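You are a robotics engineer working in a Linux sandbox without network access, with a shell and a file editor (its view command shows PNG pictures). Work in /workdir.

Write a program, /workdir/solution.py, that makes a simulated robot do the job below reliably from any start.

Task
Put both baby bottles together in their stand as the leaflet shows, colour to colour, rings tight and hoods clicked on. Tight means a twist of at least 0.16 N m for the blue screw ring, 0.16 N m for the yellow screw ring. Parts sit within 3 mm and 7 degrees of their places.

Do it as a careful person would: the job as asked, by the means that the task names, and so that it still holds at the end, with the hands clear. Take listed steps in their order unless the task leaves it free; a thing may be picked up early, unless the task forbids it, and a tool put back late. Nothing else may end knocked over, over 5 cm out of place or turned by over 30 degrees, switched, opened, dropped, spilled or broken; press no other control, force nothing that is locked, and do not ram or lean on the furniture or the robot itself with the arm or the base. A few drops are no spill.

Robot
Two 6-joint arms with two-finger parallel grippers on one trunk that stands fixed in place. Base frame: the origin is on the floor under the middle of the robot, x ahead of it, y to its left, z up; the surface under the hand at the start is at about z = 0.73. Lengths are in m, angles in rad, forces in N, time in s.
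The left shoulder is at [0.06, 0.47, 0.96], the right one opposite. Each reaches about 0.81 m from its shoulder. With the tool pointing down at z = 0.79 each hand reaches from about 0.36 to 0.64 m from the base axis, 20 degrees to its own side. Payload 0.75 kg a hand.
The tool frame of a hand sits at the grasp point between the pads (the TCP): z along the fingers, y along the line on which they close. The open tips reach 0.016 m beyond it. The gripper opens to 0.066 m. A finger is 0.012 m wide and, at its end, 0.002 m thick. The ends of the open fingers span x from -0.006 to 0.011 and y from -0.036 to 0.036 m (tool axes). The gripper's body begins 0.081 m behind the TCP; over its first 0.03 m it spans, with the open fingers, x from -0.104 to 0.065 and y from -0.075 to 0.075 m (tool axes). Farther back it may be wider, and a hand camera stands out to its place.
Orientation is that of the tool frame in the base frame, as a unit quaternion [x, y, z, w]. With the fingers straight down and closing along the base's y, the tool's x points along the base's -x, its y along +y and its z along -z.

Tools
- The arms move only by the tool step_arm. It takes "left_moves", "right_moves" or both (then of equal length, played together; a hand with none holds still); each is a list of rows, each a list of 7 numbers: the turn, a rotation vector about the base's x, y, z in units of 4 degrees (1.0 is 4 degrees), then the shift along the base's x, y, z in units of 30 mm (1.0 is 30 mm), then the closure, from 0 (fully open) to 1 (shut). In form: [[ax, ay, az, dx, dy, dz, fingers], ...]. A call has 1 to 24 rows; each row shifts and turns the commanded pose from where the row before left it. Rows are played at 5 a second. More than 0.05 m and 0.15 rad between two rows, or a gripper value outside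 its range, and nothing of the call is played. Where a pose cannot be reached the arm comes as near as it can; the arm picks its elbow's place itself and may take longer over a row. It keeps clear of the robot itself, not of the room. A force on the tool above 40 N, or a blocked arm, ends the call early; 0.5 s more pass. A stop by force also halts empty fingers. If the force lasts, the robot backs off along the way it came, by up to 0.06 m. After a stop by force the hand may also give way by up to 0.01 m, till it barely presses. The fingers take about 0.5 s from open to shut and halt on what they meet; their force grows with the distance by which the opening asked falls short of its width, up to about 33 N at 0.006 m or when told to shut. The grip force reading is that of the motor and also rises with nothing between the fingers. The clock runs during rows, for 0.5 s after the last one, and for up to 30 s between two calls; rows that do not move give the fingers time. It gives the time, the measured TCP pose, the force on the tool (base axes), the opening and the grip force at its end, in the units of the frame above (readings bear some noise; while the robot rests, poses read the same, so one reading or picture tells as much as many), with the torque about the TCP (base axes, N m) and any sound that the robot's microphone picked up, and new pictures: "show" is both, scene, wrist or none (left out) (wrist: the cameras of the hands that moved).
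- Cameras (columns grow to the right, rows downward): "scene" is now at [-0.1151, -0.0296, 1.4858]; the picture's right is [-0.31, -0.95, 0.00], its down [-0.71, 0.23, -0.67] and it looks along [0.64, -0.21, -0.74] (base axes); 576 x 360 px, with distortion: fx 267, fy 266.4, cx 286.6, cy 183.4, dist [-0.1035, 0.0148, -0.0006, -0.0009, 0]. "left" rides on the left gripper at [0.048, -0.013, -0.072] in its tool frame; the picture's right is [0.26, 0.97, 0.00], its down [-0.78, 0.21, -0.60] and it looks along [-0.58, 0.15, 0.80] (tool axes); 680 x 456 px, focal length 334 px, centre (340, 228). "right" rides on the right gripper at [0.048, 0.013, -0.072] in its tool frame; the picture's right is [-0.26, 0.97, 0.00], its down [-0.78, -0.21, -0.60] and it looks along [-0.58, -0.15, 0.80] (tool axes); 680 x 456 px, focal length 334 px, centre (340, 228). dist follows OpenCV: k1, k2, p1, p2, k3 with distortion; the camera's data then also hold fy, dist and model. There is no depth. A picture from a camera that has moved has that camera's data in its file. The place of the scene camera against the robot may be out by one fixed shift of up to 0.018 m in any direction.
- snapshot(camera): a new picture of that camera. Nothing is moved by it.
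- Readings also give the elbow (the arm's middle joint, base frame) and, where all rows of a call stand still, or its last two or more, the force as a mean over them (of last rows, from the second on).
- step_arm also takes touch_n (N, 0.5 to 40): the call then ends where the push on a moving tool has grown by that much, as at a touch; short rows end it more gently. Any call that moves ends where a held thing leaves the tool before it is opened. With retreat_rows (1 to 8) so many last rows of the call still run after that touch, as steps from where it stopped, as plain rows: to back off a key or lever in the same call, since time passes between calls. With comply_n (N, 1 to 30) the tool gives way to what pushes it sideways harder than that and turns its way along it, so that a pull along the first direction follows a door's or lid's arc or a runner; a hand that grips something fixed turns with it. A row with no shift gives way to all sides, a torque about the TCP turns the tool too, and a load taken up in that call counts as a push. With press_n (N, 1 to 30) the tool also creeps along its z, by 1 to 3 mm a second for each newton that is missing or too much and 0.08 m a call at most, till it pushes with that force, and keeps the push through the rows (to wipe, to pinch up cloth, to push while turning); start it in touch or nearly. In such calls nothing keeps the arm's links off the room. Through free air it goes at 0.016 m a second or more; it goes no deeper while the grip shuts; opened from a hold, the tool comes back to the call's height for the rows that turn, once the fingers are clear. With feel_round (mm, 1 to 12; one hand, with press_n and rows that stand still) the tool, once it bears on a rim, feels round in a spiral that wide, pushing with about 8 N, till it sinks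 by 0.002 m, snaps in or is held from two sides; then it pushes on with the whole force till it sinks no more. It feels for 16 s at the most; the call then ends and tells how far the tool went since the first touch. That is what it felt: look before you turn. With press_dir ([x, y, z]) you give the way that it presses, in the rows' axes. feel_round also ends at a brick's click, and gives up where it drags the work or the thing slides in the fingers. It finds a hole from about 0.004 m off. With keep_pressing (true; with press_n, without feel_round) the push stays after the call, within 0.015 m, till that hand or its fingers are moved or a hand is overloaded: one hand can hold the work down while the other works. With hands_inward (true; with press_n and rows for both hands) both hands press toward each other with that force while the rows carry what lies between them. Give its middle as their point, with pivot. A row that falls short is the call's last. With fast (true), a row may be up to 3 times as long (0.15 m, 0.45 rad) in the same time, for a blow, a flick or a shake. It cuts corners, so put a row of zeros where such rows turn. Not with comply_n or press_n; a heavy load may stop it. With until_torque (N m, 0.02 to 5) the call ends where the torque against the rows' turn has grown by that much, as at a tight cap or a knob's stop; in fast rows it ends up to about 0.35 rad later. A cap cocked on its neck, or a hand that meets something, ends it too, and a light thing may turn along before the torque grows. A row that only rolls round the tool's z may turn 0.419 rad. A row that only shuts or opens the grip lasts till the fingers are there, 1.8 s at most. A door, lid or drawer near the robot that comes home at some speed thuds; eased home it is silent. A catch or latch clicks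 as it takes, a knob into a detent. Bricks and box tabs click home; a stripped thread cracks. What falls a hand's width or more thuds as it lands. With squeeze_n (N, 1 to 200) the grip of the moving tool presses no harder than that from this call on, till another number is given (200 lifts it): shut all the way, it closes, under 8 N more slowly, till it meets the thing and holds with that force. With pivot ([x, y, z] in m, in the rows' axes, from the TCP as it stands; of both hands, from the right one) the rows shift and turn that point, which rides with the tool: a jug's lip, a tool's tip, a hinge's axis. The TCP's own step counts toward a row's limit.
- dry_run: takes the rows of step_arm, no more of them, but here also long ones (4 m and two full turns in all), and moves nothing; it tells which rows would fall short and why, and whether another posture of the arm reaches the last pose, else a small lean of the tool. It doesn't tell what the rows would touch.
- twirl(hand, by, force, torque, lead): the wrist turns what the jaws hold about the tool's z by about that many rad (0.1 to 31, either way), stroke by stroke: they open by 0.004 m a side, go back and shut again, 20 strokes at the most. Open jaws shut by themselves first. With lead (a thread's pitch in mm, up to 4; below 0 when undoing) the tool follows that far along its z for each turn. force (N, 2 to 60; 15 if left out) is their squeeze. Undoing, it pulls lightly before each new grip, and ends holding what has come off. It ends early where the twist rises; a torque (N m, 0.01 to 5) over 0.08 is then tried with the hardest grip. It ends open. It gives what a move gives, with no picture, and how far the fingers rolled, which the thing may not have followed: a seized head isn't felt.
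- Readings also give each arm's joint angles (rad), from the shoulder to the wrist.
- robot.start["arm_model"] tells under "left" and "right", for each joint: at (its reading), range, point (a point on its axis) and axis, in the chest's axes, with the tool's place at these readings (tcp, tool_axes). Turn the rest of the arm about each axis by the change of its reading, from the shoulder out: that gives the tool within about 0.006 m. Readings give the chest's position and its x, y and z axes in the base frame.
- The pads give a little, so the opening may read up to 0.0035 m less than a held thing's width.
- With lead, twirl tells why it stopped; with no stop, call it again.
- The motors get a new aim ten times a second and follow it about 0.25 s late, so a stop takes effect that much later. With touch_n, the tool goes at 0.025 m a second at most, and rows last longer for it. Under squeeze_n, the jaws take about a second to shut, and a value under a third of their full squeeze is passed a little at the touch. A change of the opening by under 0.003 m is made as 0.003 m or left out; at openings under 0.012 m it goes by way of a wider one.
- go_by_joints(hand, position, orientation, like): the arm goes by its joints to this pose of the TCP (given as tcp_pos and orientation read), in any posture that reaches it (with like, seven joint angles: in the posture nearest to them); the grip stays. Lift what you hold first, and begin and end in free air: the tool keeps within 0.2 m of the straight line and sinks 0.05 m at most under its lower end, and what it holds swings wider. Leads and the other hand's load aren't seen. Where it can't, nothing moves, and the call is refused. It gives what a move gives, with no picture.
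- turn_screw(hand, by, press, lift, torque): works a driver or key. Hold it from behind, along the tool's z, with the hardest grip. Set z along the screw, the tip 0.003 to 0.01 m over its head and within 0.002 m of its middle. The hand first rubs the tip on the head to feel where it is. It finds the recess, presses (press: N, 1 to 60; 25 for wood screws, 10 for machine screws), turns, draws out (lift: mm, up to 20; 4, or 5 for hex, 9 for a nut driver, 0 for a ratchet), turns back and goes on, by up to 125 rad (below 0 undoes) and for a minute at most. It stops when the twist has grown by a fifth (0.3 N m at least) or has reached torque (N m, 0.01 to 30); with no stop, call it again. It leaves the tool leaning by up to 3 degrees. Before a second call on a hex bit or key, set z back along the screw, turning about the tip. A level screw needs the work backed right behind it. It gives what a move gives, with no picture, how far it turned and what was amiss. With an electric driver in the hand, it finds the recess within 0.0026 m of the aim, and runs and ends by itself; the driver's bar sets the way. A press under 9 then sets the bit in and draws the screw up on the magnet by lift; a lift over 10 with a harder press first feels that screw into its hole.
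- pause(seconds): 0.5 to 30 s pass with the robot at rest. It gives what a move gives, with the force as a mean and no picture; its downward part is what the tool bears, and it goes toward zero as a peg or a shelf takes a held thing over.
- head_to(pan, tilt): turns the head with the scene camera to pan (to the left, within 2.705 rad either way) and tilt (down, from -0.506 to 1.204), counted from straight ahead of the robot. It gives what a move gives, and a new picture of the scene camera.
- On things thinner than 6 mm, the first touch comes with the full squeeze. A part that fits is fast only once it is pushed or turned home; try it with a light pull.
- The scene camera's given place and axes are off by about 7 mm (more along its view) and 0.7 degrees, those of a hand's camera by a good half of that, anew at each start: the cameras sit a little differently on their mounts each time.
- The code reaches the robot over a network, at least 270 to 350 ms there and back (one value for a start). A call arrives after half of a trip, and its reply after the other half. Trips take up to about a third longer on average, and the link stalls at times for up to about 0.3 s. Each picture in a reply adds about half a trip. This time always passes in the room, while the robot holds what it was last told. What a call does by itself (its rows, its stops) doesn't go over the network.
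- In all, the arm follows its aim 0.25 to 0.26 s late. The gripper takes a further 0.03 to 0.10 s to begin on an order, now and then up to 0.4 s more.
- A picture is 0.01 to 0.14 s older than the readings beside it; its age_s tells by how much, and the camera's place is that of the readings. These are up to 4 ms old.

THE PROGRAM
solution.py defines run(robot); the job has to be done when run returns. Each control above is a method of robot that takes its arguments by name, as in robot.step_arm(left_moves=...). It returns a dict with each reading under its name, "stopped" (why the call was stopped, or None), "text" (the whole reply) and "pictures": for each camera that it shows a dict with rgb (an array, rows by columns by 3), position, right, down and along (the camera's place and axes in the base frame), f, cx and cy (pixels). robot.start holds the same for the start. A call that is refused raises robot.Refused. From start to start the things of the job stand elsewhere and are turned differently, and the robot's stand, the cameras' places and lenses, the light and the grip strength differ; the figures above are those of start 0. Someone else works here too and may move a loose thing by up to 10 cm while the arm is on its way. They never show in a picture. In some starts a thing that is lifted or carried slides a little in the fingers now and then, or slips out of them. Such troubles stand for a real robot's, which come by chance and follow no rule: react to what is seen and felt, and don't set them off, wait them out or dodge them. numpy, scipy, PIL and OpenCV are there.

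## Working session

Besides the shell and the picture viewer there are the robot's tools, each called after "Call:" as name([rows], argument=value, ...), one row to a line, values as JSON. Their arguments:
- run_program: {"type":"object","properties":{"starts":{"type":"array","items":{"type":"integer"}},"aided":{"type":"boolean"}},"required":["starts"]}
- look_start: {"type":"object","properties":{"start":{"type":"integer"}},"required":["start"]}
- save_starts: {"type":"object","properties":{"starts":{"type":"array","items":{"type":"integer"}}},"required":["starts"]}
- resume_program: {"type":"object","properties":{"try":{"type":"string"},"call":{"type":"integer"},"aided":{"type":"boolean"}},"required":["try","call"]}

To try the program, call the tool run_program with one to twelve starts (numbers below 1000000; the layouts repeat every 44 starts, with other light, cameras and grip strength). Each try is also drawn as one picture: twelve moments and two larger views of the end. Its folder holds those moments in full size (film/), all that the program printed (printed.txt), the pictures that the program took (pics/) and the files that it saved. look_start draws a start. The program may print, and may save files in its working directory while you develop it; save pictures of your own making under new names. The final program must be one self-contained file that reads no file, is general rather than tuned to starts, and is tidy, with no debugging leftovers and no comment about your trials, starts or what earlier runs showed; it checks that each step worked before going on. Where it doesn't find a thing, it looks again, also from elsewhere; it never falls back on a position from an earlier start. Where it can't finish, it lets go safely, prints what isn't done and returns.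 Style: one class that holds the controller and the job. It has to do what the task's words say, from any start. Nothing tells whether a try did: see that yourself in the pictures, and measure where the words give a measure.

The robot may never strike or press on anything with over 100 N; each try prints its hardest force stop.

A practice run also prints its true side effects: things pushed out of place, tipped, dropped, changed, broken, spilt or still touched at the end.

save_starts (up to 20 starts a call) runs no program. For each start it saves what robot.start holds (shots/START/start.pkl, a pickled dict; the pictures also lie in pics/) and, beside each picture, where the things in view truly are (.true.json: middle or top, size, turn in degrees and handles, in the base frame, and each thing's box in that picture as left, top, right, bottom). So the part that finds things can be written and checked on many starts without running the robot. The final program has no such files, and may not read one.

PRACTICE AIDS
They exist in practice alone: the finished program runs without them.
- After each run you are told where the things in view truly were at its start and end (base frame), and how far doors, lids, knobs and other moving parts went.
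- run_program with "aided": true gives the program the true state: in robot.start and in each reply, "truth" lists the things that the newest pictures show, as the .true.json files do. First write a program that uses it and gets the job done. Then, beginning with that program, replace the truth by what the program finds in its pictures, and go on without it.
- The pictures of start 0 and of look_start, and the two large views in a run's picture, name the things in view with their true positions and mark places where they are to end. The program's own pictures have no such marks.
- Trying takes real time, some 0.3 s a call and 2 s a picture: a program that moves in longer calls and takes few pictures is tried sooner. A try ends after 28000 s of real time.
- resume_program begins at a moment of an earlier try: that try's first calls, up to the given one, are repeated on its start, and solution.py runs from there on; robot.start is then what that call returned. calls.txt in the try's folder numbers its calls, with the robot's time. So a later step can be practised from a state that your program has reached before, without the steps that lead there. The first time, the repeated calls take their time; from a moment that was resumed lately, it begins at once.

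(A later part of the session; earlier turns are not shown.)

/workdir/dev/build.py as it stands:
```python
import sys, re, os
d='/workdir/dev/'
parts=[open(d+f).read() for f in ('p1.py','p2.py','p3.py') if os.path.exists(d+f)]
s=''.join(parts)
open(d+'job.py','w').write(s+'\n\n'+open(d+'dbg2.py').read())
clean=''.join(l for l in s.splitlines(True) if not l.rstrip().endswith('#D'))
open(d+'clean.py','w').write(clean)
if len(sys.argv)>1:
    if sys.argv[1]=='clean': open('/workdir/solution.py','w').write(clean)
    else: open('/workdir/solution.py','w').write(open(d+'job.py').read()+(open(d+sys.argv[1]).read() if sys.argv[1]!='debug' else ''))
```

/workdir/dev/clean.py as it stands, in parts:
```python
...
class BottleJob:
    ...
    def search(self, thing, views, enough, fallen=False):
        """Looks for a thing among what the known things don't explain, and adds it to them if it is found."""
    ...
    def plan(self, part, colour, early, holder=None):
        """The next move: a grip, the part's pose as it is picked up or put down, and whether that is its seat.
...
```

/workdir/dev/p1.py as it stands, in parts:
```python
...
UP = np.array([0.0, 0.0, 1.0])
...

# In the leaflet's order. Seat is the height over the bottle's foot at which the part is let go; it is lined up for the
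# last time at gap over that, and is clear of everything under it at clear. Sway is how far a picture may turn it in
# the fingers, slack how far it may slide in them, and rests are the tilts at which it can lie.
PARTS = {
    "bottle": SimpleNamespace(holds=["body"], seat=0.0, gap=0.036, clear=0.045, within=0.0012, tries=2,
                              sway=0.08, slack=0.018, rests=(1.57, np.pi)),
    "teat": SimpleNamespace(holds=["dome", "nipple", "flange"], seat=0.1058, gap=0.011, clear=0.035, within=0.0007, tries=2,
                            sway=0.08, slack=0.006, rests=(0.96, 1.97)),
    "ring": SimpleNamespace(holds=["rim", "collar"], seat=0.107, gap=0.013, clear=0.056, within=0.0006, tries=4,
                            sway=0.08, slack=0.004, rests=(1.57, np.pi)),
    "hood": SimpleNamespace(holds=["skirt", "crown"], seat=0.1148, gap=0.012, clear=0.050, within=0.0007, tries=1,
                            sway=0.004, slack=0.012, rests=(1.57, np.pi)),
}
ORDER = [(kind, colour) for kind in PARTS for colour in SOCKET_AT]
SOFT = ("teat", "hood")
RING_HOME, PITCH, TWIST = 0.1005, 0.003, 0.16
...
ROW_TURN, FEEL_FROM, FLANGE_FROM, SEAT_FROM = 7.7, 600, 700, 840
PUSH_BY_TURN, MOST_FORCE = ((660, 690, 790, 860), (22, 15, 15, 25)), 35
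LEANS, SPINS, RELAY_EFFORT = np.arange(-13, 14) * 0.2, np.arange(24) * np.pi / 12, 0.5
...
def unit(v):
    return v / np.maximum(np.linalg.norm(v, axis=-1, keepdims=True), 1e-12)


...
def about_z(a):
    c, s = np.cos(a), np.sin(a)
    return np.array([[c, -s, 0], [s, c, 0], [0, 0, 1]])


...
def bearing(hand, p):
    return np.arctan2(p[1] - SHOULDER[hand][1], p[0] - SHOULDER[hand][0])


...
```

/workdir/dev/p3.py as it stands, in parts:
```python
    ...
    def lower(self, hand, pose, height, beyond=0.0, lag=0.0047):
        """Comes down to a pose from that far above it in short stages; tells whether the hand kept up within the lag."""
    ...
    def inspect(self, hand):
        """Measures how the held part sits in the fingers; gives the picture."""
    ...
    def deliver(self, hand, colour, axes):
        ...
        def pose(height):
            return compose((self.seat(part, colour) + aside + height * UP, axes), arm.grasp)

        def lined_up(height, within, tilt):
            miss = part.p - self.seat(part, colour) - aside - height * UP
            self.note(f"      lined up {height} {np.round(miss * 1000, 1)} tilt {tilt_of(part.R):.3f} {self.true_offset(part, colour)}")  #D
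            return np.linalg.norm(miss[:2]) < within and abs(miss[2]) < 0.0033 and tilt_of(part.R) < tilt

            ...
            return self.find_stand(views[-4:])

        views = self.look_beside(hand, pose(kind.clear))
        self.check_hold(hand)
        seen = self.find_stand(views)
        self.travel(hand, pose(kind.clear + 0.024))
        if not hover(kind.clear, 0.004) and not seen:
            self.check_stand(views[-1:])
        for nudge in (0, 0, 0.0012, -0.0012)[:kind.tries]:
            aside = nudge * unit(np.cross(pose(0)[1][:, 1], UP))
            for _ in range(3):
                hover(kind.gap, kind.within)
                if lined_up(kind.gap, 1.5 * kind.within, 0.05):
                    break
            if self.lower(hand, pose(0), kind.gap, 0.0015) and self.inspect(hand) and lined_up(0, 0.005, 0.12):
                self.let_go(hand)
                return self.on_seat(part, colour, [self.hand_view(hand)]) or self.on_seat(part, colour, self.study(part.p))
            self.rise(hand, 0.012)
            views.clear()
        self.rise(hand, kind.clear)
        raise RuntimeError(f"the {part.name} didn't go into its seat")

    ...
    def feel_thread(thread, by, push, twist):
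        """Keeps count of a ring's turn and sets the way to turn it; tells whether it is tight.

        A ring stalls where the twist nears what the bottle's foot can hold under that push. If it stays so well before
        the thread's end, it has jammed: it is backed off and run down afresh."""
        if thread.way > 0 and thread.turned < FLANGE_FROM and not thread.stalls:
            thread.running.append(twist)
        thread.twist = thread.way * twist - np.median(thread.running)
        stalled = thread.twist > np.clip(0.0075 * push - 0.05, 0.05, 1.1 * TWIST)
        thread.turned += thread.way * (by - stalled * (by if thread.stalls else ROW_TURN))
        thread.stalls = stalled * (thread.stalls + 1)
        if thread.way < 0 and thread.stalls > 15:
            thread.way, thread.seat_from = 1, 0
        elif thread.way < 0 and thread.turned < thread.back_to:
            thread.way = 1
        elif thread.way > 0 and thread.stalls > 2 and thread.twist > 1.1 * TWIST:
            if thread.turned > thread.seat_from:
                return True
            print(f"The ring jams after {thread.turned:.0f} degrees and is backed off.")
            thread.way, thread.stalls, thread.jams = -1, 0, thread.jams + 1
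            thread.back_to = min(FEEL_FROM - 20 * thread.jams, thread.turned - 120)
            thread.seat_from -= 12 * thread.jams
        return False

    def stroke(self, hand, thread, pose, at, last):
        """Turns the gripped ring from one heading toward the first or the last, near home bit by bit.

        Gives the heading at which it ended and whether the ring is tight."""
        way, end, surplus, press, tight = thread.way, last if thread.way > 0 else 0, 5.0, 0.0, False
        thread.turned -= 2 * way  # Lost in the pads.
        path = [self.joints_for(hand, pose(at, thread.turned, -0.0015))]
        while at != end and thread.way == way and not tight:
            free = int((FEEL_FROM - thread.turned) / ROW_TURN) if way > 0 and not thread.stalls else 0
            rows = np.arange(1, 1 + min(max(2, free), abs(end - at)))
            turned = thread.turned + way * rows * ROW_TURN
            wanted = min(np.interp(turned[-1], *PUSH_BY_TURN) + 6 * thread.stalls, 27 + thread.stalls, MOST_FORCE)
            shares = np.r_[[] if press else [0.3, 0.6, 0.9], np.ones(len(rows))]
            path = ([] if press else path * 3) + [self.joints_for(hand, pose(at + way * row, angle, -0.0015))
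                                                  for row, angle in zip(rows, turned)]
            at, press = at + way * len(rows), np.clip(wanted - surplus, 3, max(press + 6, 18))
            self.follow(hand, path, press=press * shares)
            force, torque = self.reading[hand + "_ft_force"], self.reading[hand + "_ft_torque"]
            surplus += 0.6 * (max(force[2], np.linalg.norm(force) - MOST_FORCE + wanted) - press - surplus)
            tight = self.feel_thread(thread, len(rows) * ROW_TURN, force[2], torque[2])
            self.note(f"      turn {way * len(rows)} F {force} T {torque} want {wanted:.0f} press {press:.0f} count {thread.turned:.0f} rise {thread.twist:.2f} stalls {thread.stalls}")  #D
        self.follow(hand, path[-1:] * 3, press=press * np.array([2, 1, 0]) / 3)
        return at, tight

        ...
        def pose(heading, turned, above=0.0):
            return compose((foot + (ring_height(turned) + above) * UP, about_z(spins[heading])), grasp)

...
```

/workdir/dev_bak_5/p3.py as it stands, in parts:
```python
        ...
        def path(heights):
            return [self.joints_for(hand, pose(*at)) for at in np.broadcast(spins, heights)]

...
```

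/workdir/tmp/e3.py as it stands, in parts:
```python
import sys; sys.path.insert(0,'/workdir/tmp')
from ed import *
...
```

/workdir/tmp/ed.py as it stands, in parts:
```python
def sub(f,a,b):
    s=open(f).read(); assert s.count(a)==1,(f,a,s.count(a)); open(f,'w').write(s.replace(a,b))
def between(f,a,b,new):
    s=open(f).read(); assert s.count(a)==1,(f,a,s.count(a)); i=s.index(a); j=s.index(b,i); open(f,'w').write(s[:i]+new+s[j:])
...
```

```bash
cd /workdir; cat > tmp/ev4.py <<'E'
import re,glob,numpy as np
np.set_printoptions(precision=1,suppress=True,linewidth=200)
S={'left':np.array([.06,.47]),'right':np.array([.06,-.47])}
R=[]
for f in sorted(glob.glob('runs/0[3-6]*/notes.txt')):
    L=open(f).read().splitlines(); plan=None; lu=None
    for l in L:
        m=re.search(r'plan (\w+) (\w+)->(\w+) (\w+) lean (\S+).* to \[(.*?)\]',l)
        if m: plan=m
        if 'lined up 0 ' in l: lu=l
        m=re.search(r'on seat (\S+) \[(.*?)\] tilt (\S+) TRUE d \[(.*?)\]',l)
        if m and plan and plan[2]=='teat' and float(m[1])>.65 and lu:
            p=np.array(plan[6].split(),float)[:2]; o=p-S[plan[4]]; o/=np.linalg.norm(o); A=np.array([o,[-o[1],o[0]]])
            e=A@np.array(m[2].split(),float)[:2]; t=A@np.array(m[4].split(),float)
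            k=re.search(r'lined up 0 \[(.*?)\].*TRUE d \[(.*?)\]',lu)
            if not k: continue
            R.append([*e,*t,*(A@np.array(k[1].split(),float)[:2]),*(A@np.array(k[2].split(),float)),float(plan[5]),plan[4]=='left'])
            print(f[5:-10],plan[4],plan[5],'est',e,'true',t,'before release true',np.array(R[-1][6:8]))
R=np.array(R); print(len(R),R.mean(0),R.std(0)); 
for k in (0,1): print(R[R[:,-1]==k].mean(0))
np.set_printoptions(precision=2); print(np.corrcoef(R.T))
E
python3 tmp/ev4.py | tail -70
```

```text
033_start1 left 0.20 est [-0.1  0.2] true [0.7 0.7] before release true [0. 0.]
033_start1 right 0.20 est [0. 0.] true [0. 0.] before release true [1.4 0. ]
033_start13 right 0.20 est [2.6 1.2] true [ 1.4 -0.2] before release true [ 1.4 -0.2]
033_start13 right 0.20 est [1.2 0.6] true [ 1.4 -0.2] before release true [ 1.4 -0.2]
033_start13 right 0.00 est [ 1.6 -1.8] true [ 0.7 -0.7] before release true [ 0.7 -0.7]
033_start2 left 0.20 est [0.1 0. ] true [1.4 0.1] before release true [1.4 0.1]
033_start2 right 0.20 est [-0.  -0.3] true [ 0.7 -0.7] before release true [ 0.7 -0.7]
035_start0 right 0.25 est [-0.  -0.6] true [ 0.7 -0.7] before release true [ 1.5 -1.4]
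035_start13 right 0.23 est [0.2 0. ] true [0. 0.] before release true [ 0.6 -0.8]
035_start13 right 0.43 est [0.1 0.8] true [0. 0.] before release true [2.1 0.7]
035_start5 left 0.43 est [ 1.2 -0.5] true [ 0.7 -0.7] before release true [ 0.7 -0.7]
035_start5 right 0.21 est [0.1 0.3] true [ 0.7 -0.7] before release true [ 1.4 -0. ]
037_start0 right 0.23 est [ 1.2 -0.2] true [-1.4 -0.1] before release true [0. 0.]
037_start0 right 0.23 est [1.3 0.2] true [-1.4 -0.1] before release true [0. 0.]
037_start0 right 0.09 est [ 0.6 -0.3] true [0.7 0.7] before release true [ 0.7 -0.7]
037_start0 right 0.04 est [ 1.3 -1.1] true [-0.8  0.5] before release true [-0.8  0.5]
037_start20 left 0.19 est [2.2 0.2] true [0.6 0.8] before release true [1.4 0.2]
037_start20 right 0.21 est [2.3 0.6] true [ 1.4 -0. ] before release true [ 1.4 -0. ]
037_start41 right 0.36 est [0. 0.] true [ 0.7 -0.7] before release true [2.1 0.7]
037_start41 right 0.23 est [-0.7 -0.5] true [0. 0.] before release true [0. 0.]
037_start7 left 0.19 est [-0.  -0.5] true [ 0.7 -0.7] before release true [ 0.7 -0.7]
037_start7 right 0.20 est [0.2 0.6] true [0.7 0.7] before release true [2.1 0.7]
038_start21 left 0.36 est [ 1.  -0.8] true [ 0.7 -0.7] before release true [ 0.7 -0.7]
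038_start21 right 0.18 est [-1.   0.1] true [0. 0.] before release true [0. 0.]
038_start27 left 0.19 est [0.1 0.4] true [0. 0.] before release true [0. 0.]
038_start27 right 0.21 est [-0.1 -0.2] true [ 0.7 -0.7] before release true [ 0.7 -0.7]
038_start34 right 0.47 est [-0.  -0.6] true [ 0.7 -0.7] before release true [ 2.2 -2. ]
038_start34 right 0.01 est [ 2.7 -1.7] true [0. 0.] before release true [0. 0.]
038_start34 right 0.01 est [ 0.2 -0.4] true [0. 0.] before release true [0. 0.]
038_start38 right 0.41 est [ 0.1 -0.7] true [ 0.7 -0.7] before release true [ 1.4 -0. ]
038_start38 right 0.21 est [-0.3 -0.5] true [0. 0.] before release true [ 1.6 -1.2]
038_start42 left 0.21 est [ 0.4 -0.3] true [ 0.8 -0.6] before release true [1.4 0.2]
038_start42 right 0.00 est [ 2.2 -2. ] true [ 0.6 -0.8] before release true [ 0.6 -0.8]
038_start42 right 0.00 est [ 1.5 -0.4] true [ 0.6 -0.8] before release true [ 0.6 -0.8]
038_start9 left 0.43 est [-0.3  0. ] true [0.7 0.7] before release true [ 0.7 -0.7]
038_start9 right 0.24 est [0.5 0.5] true [0. 0.] before release true [-0.   1.4]
045_start21 left 0.39 est [2.2 0.6] true [0.7 0.7] before release true [ 0.7 -0.7]
045_start21 right 0.19 est [0. 0.] true [0.7 0.7] before release true [1.4 0. ]
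045_start28 right 0.42 est [0.2 0.1] true [0. 0.] before release true [ 0.7 -0.8]
045_start28 right 0.02 est [ 1.5 -1.8] true [0. 0.] before release true [ 0.8 -0.7]
045_start38 right 0.41 est [ 0.3 -0.6] true [ 0.7 -0.7] before release true [ 0.7 -0.7]
045_start38 right 0.19 est [-0.4 -0.6] true [0. 0.] before release true [ 0.2 -1.4]
045_start9 left 0.35 est [-0.8  0.6] true [0.7 0.7] before release true [0.  1.4]
045_start9 right 0.21 est [ 1.4 -0.7] true [ 0.7 -0.7] before release true [ 0.7 -0.7]
058_start28 left 0.64 est [-0.  -0.2] true [ 0.8 -0.6] before release true [1.4 0.1]
058_start28 right 0.01 est [ 1.  -1.6] true [0. 0.] before release true [ 0.1 -1.4]
058_start9 left 0.38 est [ 1.1 -0.3] true [-2.1  0.7] before release true [-0.7 -0.7]
058_start9 left 0.38 est [ 1.7 -0. ] true [-2.1  0.7] before release true [-0.7 -0.7]
058_start9 left 0.49 est [0.8 0.6] true [ 1.4 -0. ] before release true [ 1.4 -0. ]
058_start9 right 0.20 est [ 1.7 -0.6] true [0.7 0.7] before release true [1.4 0.1]
059_start17 left 0.63 est [2.9 0.7] true [1.4 0. ] before release true [0.7 0.7]
059_start17 left 0.63 est [0.4 0.2] true [1.4 0. ] before release true [0.7 0.7]
059_start17 right 0.19 est [-0.9 -0. ] true [-1.4 -0.2] before release true [-0.6 -0.8]
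059_start21 left 0.39 est [1.  0.1] true [0.7 0.7] before release true [0.7 0.7]
059_start21 right 0.16 est [-0.3 -0.6] true [ 0.7 -0.7] before release true [ 2.1 -0.7]
059_start9 left 0.37 est [2.1 0.9] true [0. 0.] before release true [0. 0.]
059_start9 right 0.18 est [ 0.1 -0.2] true [0. 0.] before release true [ 0.7 -0.7]
59 [ 0.7 -0.2  0.4 -0.1  0.9 -0.3  0.8 -0.3  0.3  0.3] [1.  0.7 0.8 0.5 1.2 0.5 0.7 0.7 0.2 0.5]
[ 0.6 -0.3  0.3 -0.2  0.9 -0.3  0.8 -0.4  0.2  0. ]
[ 0.8  0.1  0.5  0.1  0.9 -0.3  0.6 -0.   0.4  1. ]
[[ 1.   -0.07  0.05  0.12  0.15  0.2  -0.09  0.07 -0.09  0.13]
 [-0.07  1.    0.15  0.32  0.01  0.33  0.14  0.47  0.48  0.3 ]
 [ 0.05  0.15  1.   -0.23 -0.37  0.09  0.64  0.12  0.16  0.11]
 [ 0.12  0.32 -0.23  1.   -0.03  0.26 -0.28  0.3   0.03  0.28]
 [ 0.15  0.01 -0.37 -0.03  1.    0.16  0.04 -0.12  0.01 -0.01]
 [ 0.2   0.33  0.09  0.26  0.16  1.    0.11  0.49  0.01 -0.07]
 [-0.09  0.14  0.64 -0.28  0.04  0.11  1.   -0.02  0.19 -0.15]
 [ 0.07  0.47  0.12  0.3  -0.12  0.49 -0.02  1.    0.21  0.25]
 [-0.09  0.48  0.16  0.03  0.01  0.01  0.19  0.21  1.    0.53]
 [ 0.13  0.3   0.11  0.28 -0.01 -0.07 -0.15  0.25  0.53  1.  ]]
```

```bash
cd /workdir; cp -r dev dev_bak_6; cat > tmp/e1.py <<'E'
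import sys; sys.path.insert(0,'/workdir/tmp')
from ed import *
between(p1,"# In the leaflet's order.","ORDER = [",'''# In the leaflet's order. Seat is the height over the bottle's foot at which the part is let go; it is lined up for the
# last time at gap over that, and is clear of everything under it at clear. Aims tell, try by try, how many mm it is held
# away from the shoulder and to the left of that. Sway is how far a picture may turn it in the fingers, slack how far it
# may slide in them, and rests are the tilts at which it can lie.
PARTS = {
    "bottle": SimpleNamespace(holds=["body"], seat=0.0, gap=0.036, clear=0.045, within=0.0012,
                              aims=[(0, 0), (0, 0)], sway=0.08, slack=0.018, rests=(1.57, np.pi)),
    "teat": SimpleNamespace(holds=["dome", "nipple", "flange"], seat=0.1058, gap=0.011, clear=0.035, within=0.0007,
                            aims=[(-0.5, 0), (-1, 0), (0.3, 0)], sway=0.08, slack=0.006, rests=(0.96, 1.97)),
    "ring": SimpleNamespace(holds=["rim", "collar"], seat=0.107, gap=0.013, clear=0.056, within=0.0006,
                            aims=[(-1, 0.5), (-1.7, 0.5), (-0.3, 0), (-1.5, -0.3), (-1, 1.2)], sway=0.08, slack=0.004, rests=(1.57, np.pi)),
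    "hood": SimpleNamespace(holds=["skirt", "crown"], seat=0.1148, gap=0.012, clear=0.050, within=0.0007,
                            aims=[(0, 0)], sway=0.004, slack=0.012, rests=(1.57, np.pi)),
}
''')
sub(p1,"((660, 690, 790, 860), (22, 15, 15, 25))","((660, 690, 790, 860, 920), (22, 15, 15, 25, 31))")
sub(p3,"""        Where it meets the rim it is lifted and tried again, a little along the camera's sight, which is judged least well.\"\"\"""",
"""        Where it meets a rim it is lifted and tried again, a little aside. A ring that has sunk is never lifted: its thread may have taken.\"\"\"""")
sub(p3,"""        for nudge in (0, 0, 0.0012, -0.0012)[:kind.tries]:
            aside = nudge * unit(np.cross(pose(0)[1][:, 1], UP))
""","""        for aim in kind.aims:
            aside = about_z(bearing(hand, part.p))[:, :2] @ aim / 1000
""")
sub(p3,"""            if self.lower(hand, pose(0), kind.gap, 0.0015) and self.inspect(hand) and lined_up(0, 0.005, 0.12):
""","""            sunk = self.lower(hand, pose(0), kind.gap, 0.0015)
            if sunk and (part.kind == "ring" or self.inspect(hand) and lined_up(0, 0.005, 0.12)):
""")
sub(p3,"""        stalled = thread.twist > np.clip(0.0075 * push - 0.05, 0.05, 1.1 * TWIST)
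""","""        stalled = thread.twist > (np.clip(0.0075 * push - 0.05, 0.05, 1.1 * TWIST) if thread.way > 0 else TWIST / 2)
""")
sub(p3,"thread.way, thread.stalls, thread.jams = -1, 0, thread.jams + 1","thread.way, thread.stalls, thread.jams = -1, 2, thread.jams + 1")
sub(p3,"thread.seat_from -= 12 * thread.jams","thread.seat_from -= 18")
sub(p3,"""            wanted = min(np.interp(turned[-1], *PUSH_BY_TURN) + 6 * thread.stalls, 27 + thread.stalls, MOST_FORCE)
""","""            least = np.interp(turned[-1], *PUSH_BY_TURN)
            wanted = min(np.clip(27 + thread.stalls, least, least + 6 * thread.stalls), MOST_FORCE)
""")
E
cat tmp/ed.py; python3 tmp/e1.py; python3 dev/build.py debug; diff dev_bak_6/p3.py dev/p3.py; diff dev_bak_6/p1.py dev/p1.py; python3 tmp/mc.py | tail -20
```

```text
def sub(f,a,b):
    s=open(f).read(); assert s.count(a)==1,(f,a,s.count(a)); open(f,'w').write(s.replace(a,b))
def between(f,a,b,new):
    s=open(f).read(); assert s.count(a)==1,(f,a,s.count(a)); i=s.index(a); j=s.index(b,i); open(f,'w').write(s[:i]+new+s[j:])
p1,p2,p3='/workdir/dev/p1.py','/workdir/dev/p2.py','/workdir/dev/p3.py'
306c306
<         Where it meets the rim it is lifted and tried again, a little along the camera's sight, which is judged least well."""
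---
>         Where it meets a rim it is lifted and tried again, a little aside. A ring that has sunk is never lifted: its thread may have taken."""
329,330c329,330
<         for nudge in (0, 0, 0.0012, -0.0012)[:kind.tries]:
<             aside = nudge * unit(np.cross(pose(0)[1][:, 1], UP))
---
>         for aim in kind.aims:
>             aside = about_z(bearing(hand, part.p))[:, :2] @ aim / 1000
335c335,336
<             if self.lower(hand, pose(0), kind.gap, 0.0015) and self.inspect(hand) and lined_up(0, 0.005, 0.12):
---
>             sunk = self.lower(hand, pose(0), kind.gap, 0.0015)
>             if sunk and (part.kind == "ring" or self.inspect(hand) and lined_up(0, 0.005, 0.12)):
428c429
<         stalled = thread.twist > np.clip(0.0075 * push - 0.05, 0.05, 1.1 * TWIST)
---
>         stalled = thread.twist > (np.clip(0.0075 * push - 0.05, 0.05, 1.1 * TWIST) if thread.way > 0 else TWIST / 2)
439c440
<             thread.way, thread.stalls, thread.jams = -1, 0, thread.jams + 1
---
>             thread.way, thread.stalls, thread.jams = -1, 2, thread.jams + 1
441c442
<             thread.seat_from -= 12 * thread.jams
---
>             thread.seat_from -= 18
455c456,457
<             wanted = min(np.interp(turned[-1], *PUSH_BY_TURN) + 6 * thread.stalls, 27 + thread.stalls, MOST_FORCE)
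---
>             least = np.interp(turned[-1], *PUSH_BY_TURN)
>             wanted = min(np.clip(27 + thread.stalls, least, least + 6 * thread.stalls), MOST_FORCE)
44,45c44,46
< # last time at gap over that, and is clear of everything under it at clear. Sway is how far a picture may turn it in
< # the fingers, slack how far it may slide in them, and rests are the tilts at which it can lie.
---
> # last time at gap over that, and is clear of everything under it at clear. Aims tell, try by try, how many mm it is held
> # away from the shoulder and to the left of that. Sway is how far a picture may turn it in the fingers, slack how far it
> # may slide in them, and rests are the tilts at which it can lie.
47,54c48,55
<     "bottle": SimpleNamespace(holds=["body"], seat=0.0, gap=0.036, clear=0.045, within=0.0012, tries=2,
<                               sway=0.08, slack=0.018, rests=(1.57, np.pi)),
<     "teat": SimpleNamespace(holds=["dome", "nipple", "flange"], seat=0.1058, gap=0.011, clear=0.035, within=0.0007, tries=2,
<                             sway=0.08, slack=0.006, rests=(0.96, 1.97)),
<     "ring": SimpleNamespace(holds=["rim", "collar"], seat=0.107, gap=0.013, clear=0.056, within=0.0006, tries=4,
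<                             sway=0.08, slack=0.004, rests=(1.57, np.pi)),
<     "hood": SimpleNamespace(holds=["skirt", "crown"], seat=0.1148, gap=0.012, clear=0.050, within=0.0007, tries=1,
<                             sway=0.004, slack=0.012, rests=(1.57, np.pi)),
---
>     "bottle": SimpleNamespace(holds=["body"], seat=0.0, gap=0.036, clear=0.045, within=0.0012,
>                               aims=[(0, 0), (0, 0)], sway=0.08, slack=0.018, rests=(1.57, np.pi)),
>     "teat": SimpleNamespace(holds=["dome", "nipple", "flange"], seat=0.1058, gap=0.011, clear=0.035, within=0.0007,
>                             aims=[(-0.5, 0), (-1, 0), (0.3, 0)], sway=0.08, slack=0.006, rests=(0.96, 1.97)),
>     "ring": SimpleNamespace(holds=["rim", "collar"], seat=0.107, gap=0.013, clear=0.056, within=0.0006,
>                             aims=[(-1, 0.5), (-1.7, 0.5), (-0.3, 0), (-1.5, -0.3), (-1, 1.2)], sway=0.08, slack=0.004, rests=(1.57, np.pi)),
>     "hood": SimpleNamespace(holds=["skirt", "crown"], seat=0.1148, gap=0.012, clear=0.050, within=0.0007,
>                             aims=[(0, 0)], sway=0.004, slack=0.012, rests=(1.57, np.pi)),
62c63
< PUSH_BY_TURN, MOST_FORCE = ((660, 690, 790, 860), (22, 15, 15, 25)), 35
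---
> PUSH_BY_TURN, MOST_FORCE = ((660, 690, 790, 860, 920), (22, 15, 15, 25, 31)), 35
828 (22, 15, 15, 23) 0.025  | ok 1.000 strokes 9.0 jams 0.00 err -4+-9 | ok 0.975 strokes 10.3 jams 0.27 err -3+-11
828 (22, 15, 15, 23) 0.04  | ok 1.000 strokes 9.0 jams 0.00 err -6+-13 | ok 0.975 strokes 10.2 jams 0.24 err -3+-17
828 (22, 16, 16, 26) 0.025  | ok 1.000 strokes 9.0 jams 0.00 err -3+-10 | ok 0.975 strokes 10.3 jams 0.27 err -1+-11
828 (22, 16, 16, 26) 0.04  | ok 1.000 strokes 9.0 jams 0.00 err -4+-13 | ok 0.975 strokes 10.2 jams 0.24 err -0+-16
835 (22, 15, 15, 23) 0.025  | ok 1.000 strokes 9.0 jams 0.00 err -4+-9 | ok 0.980 strokes 10.4 jams 0.28 err -3+-11
835 (22, 15, 15, 23) 0.04  | ok 1.000 strokes 9.2 jams 0.03 err -6+-14 | ok 0.980 strokes 10.5 jams 0.28 err -3+-17
835 (22, 16, 16, 26) 0.025  | ok 1.000 strokes 9.0 jams 0.00 err -3+-10 | ok 0.980 strokes 10.4 jams 0.28 err -1+-11
835 (22, 16, 16, 26) 0.04  | ok 1.000 strokes 9.1 jams 0.02 err -4+-14 | ok 0.980 strokes 10.4 jams 0.27 err -0+-17
842 (22, 15, 15, 23) 0.025  | ok 1.000 strokes 9.0 jams 0.00 err -4+-9 | ok 0.995 strokes 10.5 jams 0.29 err -3+-11
842 (22, 15, 15, 23) 0.04  | ok 1.000 strokes 10.0 jams 0.16 err -5+-20 | ok 0.985 strokes 11.1 jams 0.39 err -1+-18
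842 (22, 16, 16, 26) 0.025  | ok 1.000 strokes 9.0 jams 0.00 err -3+-10 | ok 0.995 strokes 10.5 jams 0.29 err -1+-11
842 (22, 16, 16, 26) 0.04  | ok 1.000 strokes 9.6 jams 0.09 err -3+-16 | ok 0.985 strokes 10.7 jams 0.32 err 1+-18
```

Call:
run_program(starts=[17,4,8], aided=true)

```text
start 17: the program ran to its end; ended at 1607 s after 660 calls; force stops 0; side effects: none; picture: runs/060_start17/film.png
truly, at the start (base frame, m): blue baby bottle middle [0.37, 0.167, 0.796], turned -26.0 degrees; bottle teat middle [0.489, 0.093, 0.764], turned -23.0 degrees; yellow baby bottle middle [0.6, -0.281, 0.796], turned -140.0 degrees; bottle teat middle [0.362, -0.045, 0.764], turned 156.0 degrees; blue screw ring middle [0.372, -0.22, 0.75], turned -58.0 degrees; blue bottle hood middle [0.394, 0.056, 0.764], turned -175.0 degrees; yellow screw ring middle [0.575, 0.16, 0.75], turned 59.0 degrees; yellow bottle hood middle [0.609, -0.105, 0.764], turned 147.0 degrees; green draining board middle [0.47, -0.065, 0.735], turned -90.0 degrees; bottle stand middle [0.5, -0.065, 0.759], turned -90.0 degrees
truly, at the end (base frame, m): blue baby bottle middle [0.496, -0.006, 0.804], turned -72.0 degrees; yellow baby bottle middle [0.49, -0.116, 0.804], turned -162.0 degrees; bottle teat middle [0.489, -0.116, 0.878], turned 92.0 degrees; blue screw ring middle [0.496, -0.006, 0.859], turned -101.0 degrees; blue bottle hood middle [0.496, -0.006, 0.887], turned 172.0 degrees; yellow screw ring middle [0.49, -0.116, 0.859], turned -153.0 degrees; yellow bottle hood middle [0.49, -0.116, 0.887], turned 177.0 degrees
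The blue ring is tight after 850 degrees, with 0.27 N m more twist than it ran with.
Trouble: the yellow ring isn't where it was
The yellow ring is tight after 845 degrees, with 0.23 N m more twist than it ran with.
Trouble: the blue hood didn't go into its seat
Both bottles are together in the stand.

start 4: the program ran to its end; ended at 1703 s after 707 calls; force stops 0; side effects: none; picture: runs/060_start4/film.png
truly, at the start (base frame, m): blue baby bottle middle [0.441, 0.143, 0.796], turned -94.0 degrees; bottle teat middle [0.54, 0.024, 0.764], turned -167.0 degrees; yellow baby bottle middle [0.547, -0.123, 0.796], turned -180.0 degrees; bottle teat middle [0.31, 0.026, 0.764], turned -5.0 degrees; blue screw ring middle [0.338, -0.073, 0.75], turned 86.0 degrees; blue bottle hood middle [0.351, 0.224, 0.764], turned 70.0 degrees; yellow screw ring middle [0.353, 0.1, 0.75], turned -70.0 degrees; yellow bottle hood middle [0.497, -0.258, 0.764], turned 166.0 degrees; green draining board middle [0.42, -0.015, 0.735], turned -90.0 degrees; bottle stand middle [0.45, -0.015, 0.759], turned -90.0 degrees; bottle leaflet middle [0.725, 0.033, 0.863], turned -88.0 degrees
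truly, at the end (base frame, m): blue baby bottle middle [0.447, 0.043, 0.804], turned -159.0 degrees; bottle teat middle [0.448, -0.066, 0.878], turned 9.0 degrees; yellow baby bottle middle [0.449, -0.067, 0.804], turned 72.0 degrees; blue screw ring middle [0.447, 0.043, 0.859], turned -111.0 degrees; blue bottle hood middle [0.447, 0.043, 0.887], turned 70.0 degrees; yellow screw ring middle [0.449, -0.067, 0.859], turned 45.0 degrees; yellow bottle hood middle [0.449, -0.067, 0.887], turned 179.0 degrees
Trouble: the blue bottle slid in the fingers
The blue ring is tight after 871 degrees, with 0.23 N m more twist than it ran with.
The yellow ring is tight after 889 degrees, with 0.23 N m more twist than it ran with.
Trouble: the yellow hood didn't go into its seat
Trouble: the yellow hood didn't go into its seat
Trouble: the yellow hood isn't seen clearly in the fingers
Both bottles are together in the stand.

start 8: the program ran to its end; ended at 1540 s after 636 calls; force stops 0; side effects: none; picture: runs/060_start8/film.png
truly, at the start (base frame, m): blue baby bottle middle [0.553, 0.121, 0.796], turned 149.0 degrees; bottle teat middle [0.555, -0.058, 0.764], turned -21.0 degrees; yellow baby bottle middle [0.416, -0.333, 0.786], turned 72.0 degrees; bottle teat middle [0.326, 0.002, 0.764], turned -15.0 degrees; blue screw ring middle [0.321, -0.073, 0.75], turned 151.0 degrees; blue bottle hood middle [0.448, 0.198, 0.764], turned -32.0 degrees; yellow screw ring middle [0.35, 0.212, 0.75], turned -63.0 degrees; yellow bottle hood middle [0.462, -0.202, 0.764], turned -86.0 degrees; bottle stand middle [0.45, -0.015, 0.759], turned -90.0 degrees; green draining board middle [0.42, -0.015, 0.735], turned -90.0 degrees
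truly, at the end (base frame, m): blue baby bottle middle [0.45, 0.039, 0.804], turned -103.0 degrees; bottle teat middle [0.45, -0.07, 0.878], turned -98.0 degrees; yellow baby bottle middle [0.45, -0.07, 0.804], turned 31.0 degrees; blue screw ring middle [0.45, 0.039, 0.859], turned -85.0 degrees; blue bottle hood middle [0.45, 0.039, 0.887], turned -46.0 degrees; yellow screw ring middle [0.45, -0.07, 0.859], turned 55.0 degrees; yellow bottle hood middle [0.45, -0.07, 0.887], turned -68.0 degrees
Trouble: the yellow bottle isn't seen clearly in the fingers
The ring jams after 733 degrees and is backed off.
The blue ring is tight after 735 degrees, with 0.21 N m more twist than it ran with.
The yellow ring is tight after 891 degrees, with 0.23 N m more twist than it ran with.
Both bottles are together in the stand.
```

```bash
cd /workdir; grep -E "^== tighten|turn -?[0-9]|count|  ring " runs/060_start8/notes.txt | cut -c1-170 | sed -n 1,90p
```

```text
== tighten the blue ring  call 271 t=692.2 cpu 72
   count 0 off [-0.4 -0.6  1. ] TRUE z 0.855 rel 29 bottle 134.0 [0.451, 0.04, 0.804] stand yaw -90.0
      turn 16 F [-5.4, 5.7, 19.6] T [-0.05, -0.12, 0.13] want 22 press 17 count 121 rise 0.00 stalls 0
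   count 121 off [-1.  -0.7  0.8] TRUE z 0.854 rel 267 bottle 133.0 [0.45, 0.04, 0.804] stand yaw -90.0
      turn 16 F [-6.1, 5.9, 19.0] T [-0.12, -0.14, 0.14] want 22 press 17 count 242 rise 0.01 stalls 0
   count 242 off [-1.8 -0.9  0.9] TRUE z 0.853 rel 145 bottle 131.0 [0.45, 0.04, 0.804] stand yaw -90.0
      turn 16 F [-2.8, 2.3, 21.3] T [0.05, -0.03, 0.11] want 22 press 17 count 364 rise -0.02 stalls 0
   count 364 off [-1.9 -0.7  1.1] TRUE z 0.852 rel 23 bottle 130.0 [0.45, 0.039, 0.804] stand yaw -90.0
      turn 16 F [-6.1, 5.9, 20.6] T [-0.06, -0.17, 0.13] want 22 press 17 count 485 rise 0.00 stalls 0
   count 485 off [-1.4 -0.1  0.5] TRUE z 0.851 rel 260 bottle 129.0 [0.45, 0.04, 0.804] stand yaw -90.0
      turn 15 F [-5.4, 6.3, 20.3] T [-0.07, -0.16, 0.12] want 22 press 17 count 598 rise -0.01 stalls 0
      turn 1 F [-6.6, 6.3, 21.3] T [-0.1, -0.15, 0.11] want 22 press 18 count 606 rise -0.01 stalls 0
   count 606 off [-1.  -0.9  0.5] TRUE z 0.85 rel 139 bottle 128.0 [0.45, 0.04, 0.804] stand yaw -90.0
      turn 2 F [4.9, -4.3, 22.1] T [0.12, 0.0, 0.1] want 22 press 17 count 619 rise -0.02 stalls 0
      turn 2 F [3.3, -2.9, 20.5] T [0.01, -0.07, 0.13] want 22 press 17 count 635 rise 0.01 stalls 0
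      turn 2 F [4.9, -4.2, 22.0] T [0.12, 0.03, 0.1] want 22 press 18 count 650 rise -0.02 stalls 0
      turn 2 F [4.6, -4.3, 19.2] T [0.09, 0.0, 0.1] want 21 press 17 count 666 rise -0.01 stalls 0
      turn 2 F [-3.2, 3.3, 15.4] T [-0.14, -0.18, 0.09] want 17 press 14 count 681 rise -0.02 stalls 0
      turn 2 F [-3.0, 4.3, 14.9] T [0.03, -0.2, 0.14] want 15 press 13 count 696 rise 0.03 stalls 0
      turn 2 F [-4.1, 4.4, 15.8] T [-0.08, -0.23, 0.15] want 15 press 13 count 712 rise 0.03 stalls 0
      turn 2 F [-5.4, 5.0, 14.2] T [-0.05, -0.19, 0.14] want 15 press 12 count 727 rise 0.02 stalls 0
   count 727 off [-1.3 -0.1  0.7] TRUE z 0.849 rel 17 bottle 124.0 [0.45, 0.04, 0.804] stand yaw -90.0
      turn 2 F [4.1, -5.3, 16.7] T [0.28, 0.08, 0.22] want 15 press 10 count 733 rise 0.10 stalls 1
      turn 2 F [3.8, -4.4, 21.9] T [0.14, 0.05, 0.25] want 21 press 15 count 733 rise 0.13 stalls 2
      turn 2 F [5.9, -6.9, 26.4] T [0.23, 0.01, 0.31] want 27 press 20 count 733 rise 0.19 stalls 2
   count 733 off [-1.1  0.1  0.4] TRUE z 0.849 rel 17 bottle 79.0 [0.45, 0.04, 0.804] stand yaw -90.0
      turn -2 F [5.5, -6.4, 25.1] T [-0.06, 0.08, -0.27] want 27 press 18 count 735 rise 0.15 stalls 3
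      turn -2 F [8.5, -7.5, 29.9] T [0.0, -0.02, -0.29] want 30 press 24 count 735 rise 0.17 stalls 4
      turn -2 F [8.5, -8.2, 31.4] T [0.11, -0.03, -0.31] want 31 press 25 count 735 rise 0.19 stalls 5
      turn -2 F [7.3, -7.5, 32.7] T [0.16, -0.07, -0.33] want 32 press 26 count 735 rise 0.21 stalls 6
      turn -2 F [5.4, -5.2, 32.1] T [0.12, -0.21, -0.33] want 33 press 26 count 735 rise 0.21 stalls 7
      turn -2 F [-4.1, 8.7, 29.6] T [0.09, -0.21, -0.33] want 34 press 28 count 735 rise 0.21 stalls 8
      turn -2 F [-5.6, 10.5, 32.8] T [0.18, -0.01, -0.44] want 35 press 31 count 735 rise 0.32 stalls 9
      turn -2 F [-7.6, 12.6, 33.2] T [0.0, 0.03, -0.4] want 35 press 31 count 735 rise 0.28 stalls 10
   count 735 off [-0.2  0.6  0.5] TRUE z 0.849 rel 18 bottle -161.0 [0.451, 0.04, 0.804] stand yaw -90.0
      turn -2 F [3.6, -2.1, 24.3] T [-0.15, -0.02, -0.22] want 35 press 18 count 737 rise 0.10 stalls 11
      turn -2 F [7.9, -7.5, 32.4] T [0.02, 0.08, -0.35] want 35 press 24 count 737 rise 0.23 stalls 12
      turn -2 F [9.9, -8.6, 34.5] T [0.08, 0.07, -0.4] want 35 press 26 count 737 rise 0.28 stalls 13
      turn -2 F [8.1, -7.3, 32.7] T [0.21, 0.04, -0.37] want 35 press 25 count 737 rise 0.25 stalls 14
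      turn -2 F [3.9, -2.5, 30.5] T [0.13, -0.12, -0.33] want 35 press 26 count 737 rise 0.21 stalls 15
      turn -2 F [-4.4, 8.5, 30.1] T [0.0, -0.05, -0.36] want 35 press 28 count 737 rise 0.24 stalls 16
   count 737 off [-1.5 -0.3  1.2] TRUE z 0.849 rel 18 bottle -72.0 [0.45, 0.04, 0.804] stand yaw -90.0
      turn 2 F [6.8, -5.9, 23.0] T [0.01, 0.08, 0.25] want 35 press 18 count 735 rise 0.13 stalls 17
      turn 2 F [7.0, -7.2, 31.4] T [0.3, -0.01, 0.33] want 35 press 24 count 735 rise 0.21 stalls 18
   ring 0.91 height 100.9 -> 101.9 TRUE z 0.849 rel 17 bottle -101.0 [0.449, 0.039, 0.804] stand yaw -90.0
== tighten the yellow ring  call 451 t=1114.9 cpu 86
   count 0 off [ 0.7 -0.9  0.4] TRUE z 0.855 rel 160 bottle 108.0 [0.45, -0.069, 0.804] stand yaw -90.0
      turn 26 F [4.4, 5.4, 22.1] T [0.07, 0.11, 0.13] want 22 press 17 count 198 rise 0.00 stalls 0
   count 198 off [-0.3 -1.9  0.9] TRUE z 0.853 rel 323 bottle 106.0 [0.449, -0.07, 0.804] stand yaw -90.0
      turn 26 F [4.0, 3.6, 26.1] T [-0.09, 0.12, 0.1] want 22 press 17 count 396 rise -0.01 stalls 0
   count 396 off [ 0.3 -1.1  0.3] TRUE z 0.852 rel 125 bottle 104.0 [0.45, -0.07, 0.804] stand yaw -90.0
      turn 26 F [3.0, 4.1, 22.6] T [0.06, 0.04, 0.11] want 22 press 17 count 595 rise 0.00 stalls 0
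   count 595 off [ 0.4 -1.2 -0.2] TRUE z 0.85 rel 291 bottle 102.0 [0.449, -0.07, 0.804] stand yaw -90.0
      turn 2 F [-3.9, -3.0, 19.5] T [0.07, -0.14, 0.13] want 22 press 17 count 608 rise 0.01 stalls 0
      turn 2 F [-4.2, -4.3, 21.1] T [0.1, -0.14, 0.12] want 22 press 18 count 623 rise 0.00 stalls 0
      turn 2 F [-4.9, -5.3, 21.6] T [0.07, -0.05, 0.09] want 22 press 19 count 639 rise -0.02 stalls 0
      turn 2 F [-5.9, -5.5, 22.1] T [0.02, -0.05, 0.11] want 22 press 19 count 654 rise 0.00 stalls 0
      turn 2 F [-3.3, -3.7, 20.5] T [-0.09, -0.04, 0.12] want 20 press 17 count 670 rise 0.01 stalls 0
      turn 2 F [2.6, 1.4, 19.9] T [-0.2, 0.15, 0.1] want 16 press 13 count 685 rise -0.01 stalls 0
      turn 2 F [-4.2, -4.9, 13.4] T [0.05, -0.01, 0.09] want 15 press 10 count 700 rise -0.02 stalls 0
      turn 2 F [-0.7, -0.6, 16.8] T [-0.03, -0.07, 0.08] want 15 press 10 count 716 rise -0.03 stalls 0
      turn 2 F [3.6, 3.1, 16.3] T [-0.18, 0.19, 0.13] want 15 press 9 count 731 rise 0.02 stalls 0
      turn 2 F [2.9, 3.0, 16.1] T [-0.23, 0.23, 0.13] want 15 press 9 count 747 rise 0.02 stalls 0
      turn 2 F [4.3, 4.9, 14.9] T [-0.34, 0.14, 0.12] want 15 press 8 count 762 rise 0.01 stalls 0
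      turn 2 F [2.8, 3.1, 14.8] T [-0.04, 0.12, 0.16] want 15 press 8 count 777 rise 0.05 stalls 0
      turn 2 F [-3.4, -3.8, 12.4] T [0.04, -0.17, 0.16] want 15 press 9 count 793 rise 0.05 stalls 0
   count 793 off [ 1.4 -1.  -0.4] TRUE z 0.849 rel 96 bottle 97.0 [0.45, -0.07, 0.804] stand yaw -90.0
      turn 2 F [-4.6, -3.6, 17.2] T [0.04, -0.25, 0.14] want 17 press 12 count 806 rise 0.03 stalls 0
      turn 2 F [0.3, -0.4, 22.4] T [-0.15, 0.0, 0.16] want 20 press 15 count 822 rise 0.05 stalls 0
      turn 2 F [-3.4, -3.3, 19.4] T [-0.09, -0.2, 0.2] want 22 press 15 count 837 rise 0.09 stalls 0
      turn 2 F [2.3, 1.8, 25.8] T [-0.21, 0.06, 0.17] want 24 press 19 count 852 rise 0.06 stalls 0
      turn 2 F [1.7, 0.8, 26.2] T [-0.24, 0.02, 0.2] want 26 press 19 count 868 rise 0.09 stalls 0
      turn 2 F [-3.9, -2.8, 22.9] T [0.0, -0.11, 0.21] want 27 press 21 count 883 rise 0.10 stalls 0
      turn 2 F [5.6, 6.1, 33.1] T [-0.08, 0.18, 0.34] want 29 press 25 count 891 rise 0.23 stalls 1
      turn 2 F [5.7, 5.0, 31.1] T [-0.2, 0.14, 0.37] want 30 press 23 count 891 rise 0.26 stalls 2
      turn 2 F [6.1, 6.2, 29.9] T [-0.29, 0.08, 0.34] want 30 press 22 count 891 rise 0.23 stalls 3
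   ring 0.72 height 100.5 -> 102.4 TRUE z 0.849 rel 24 bottle 30.0 [0.449, -0.069, 0.804] stand yaw -90.0
```

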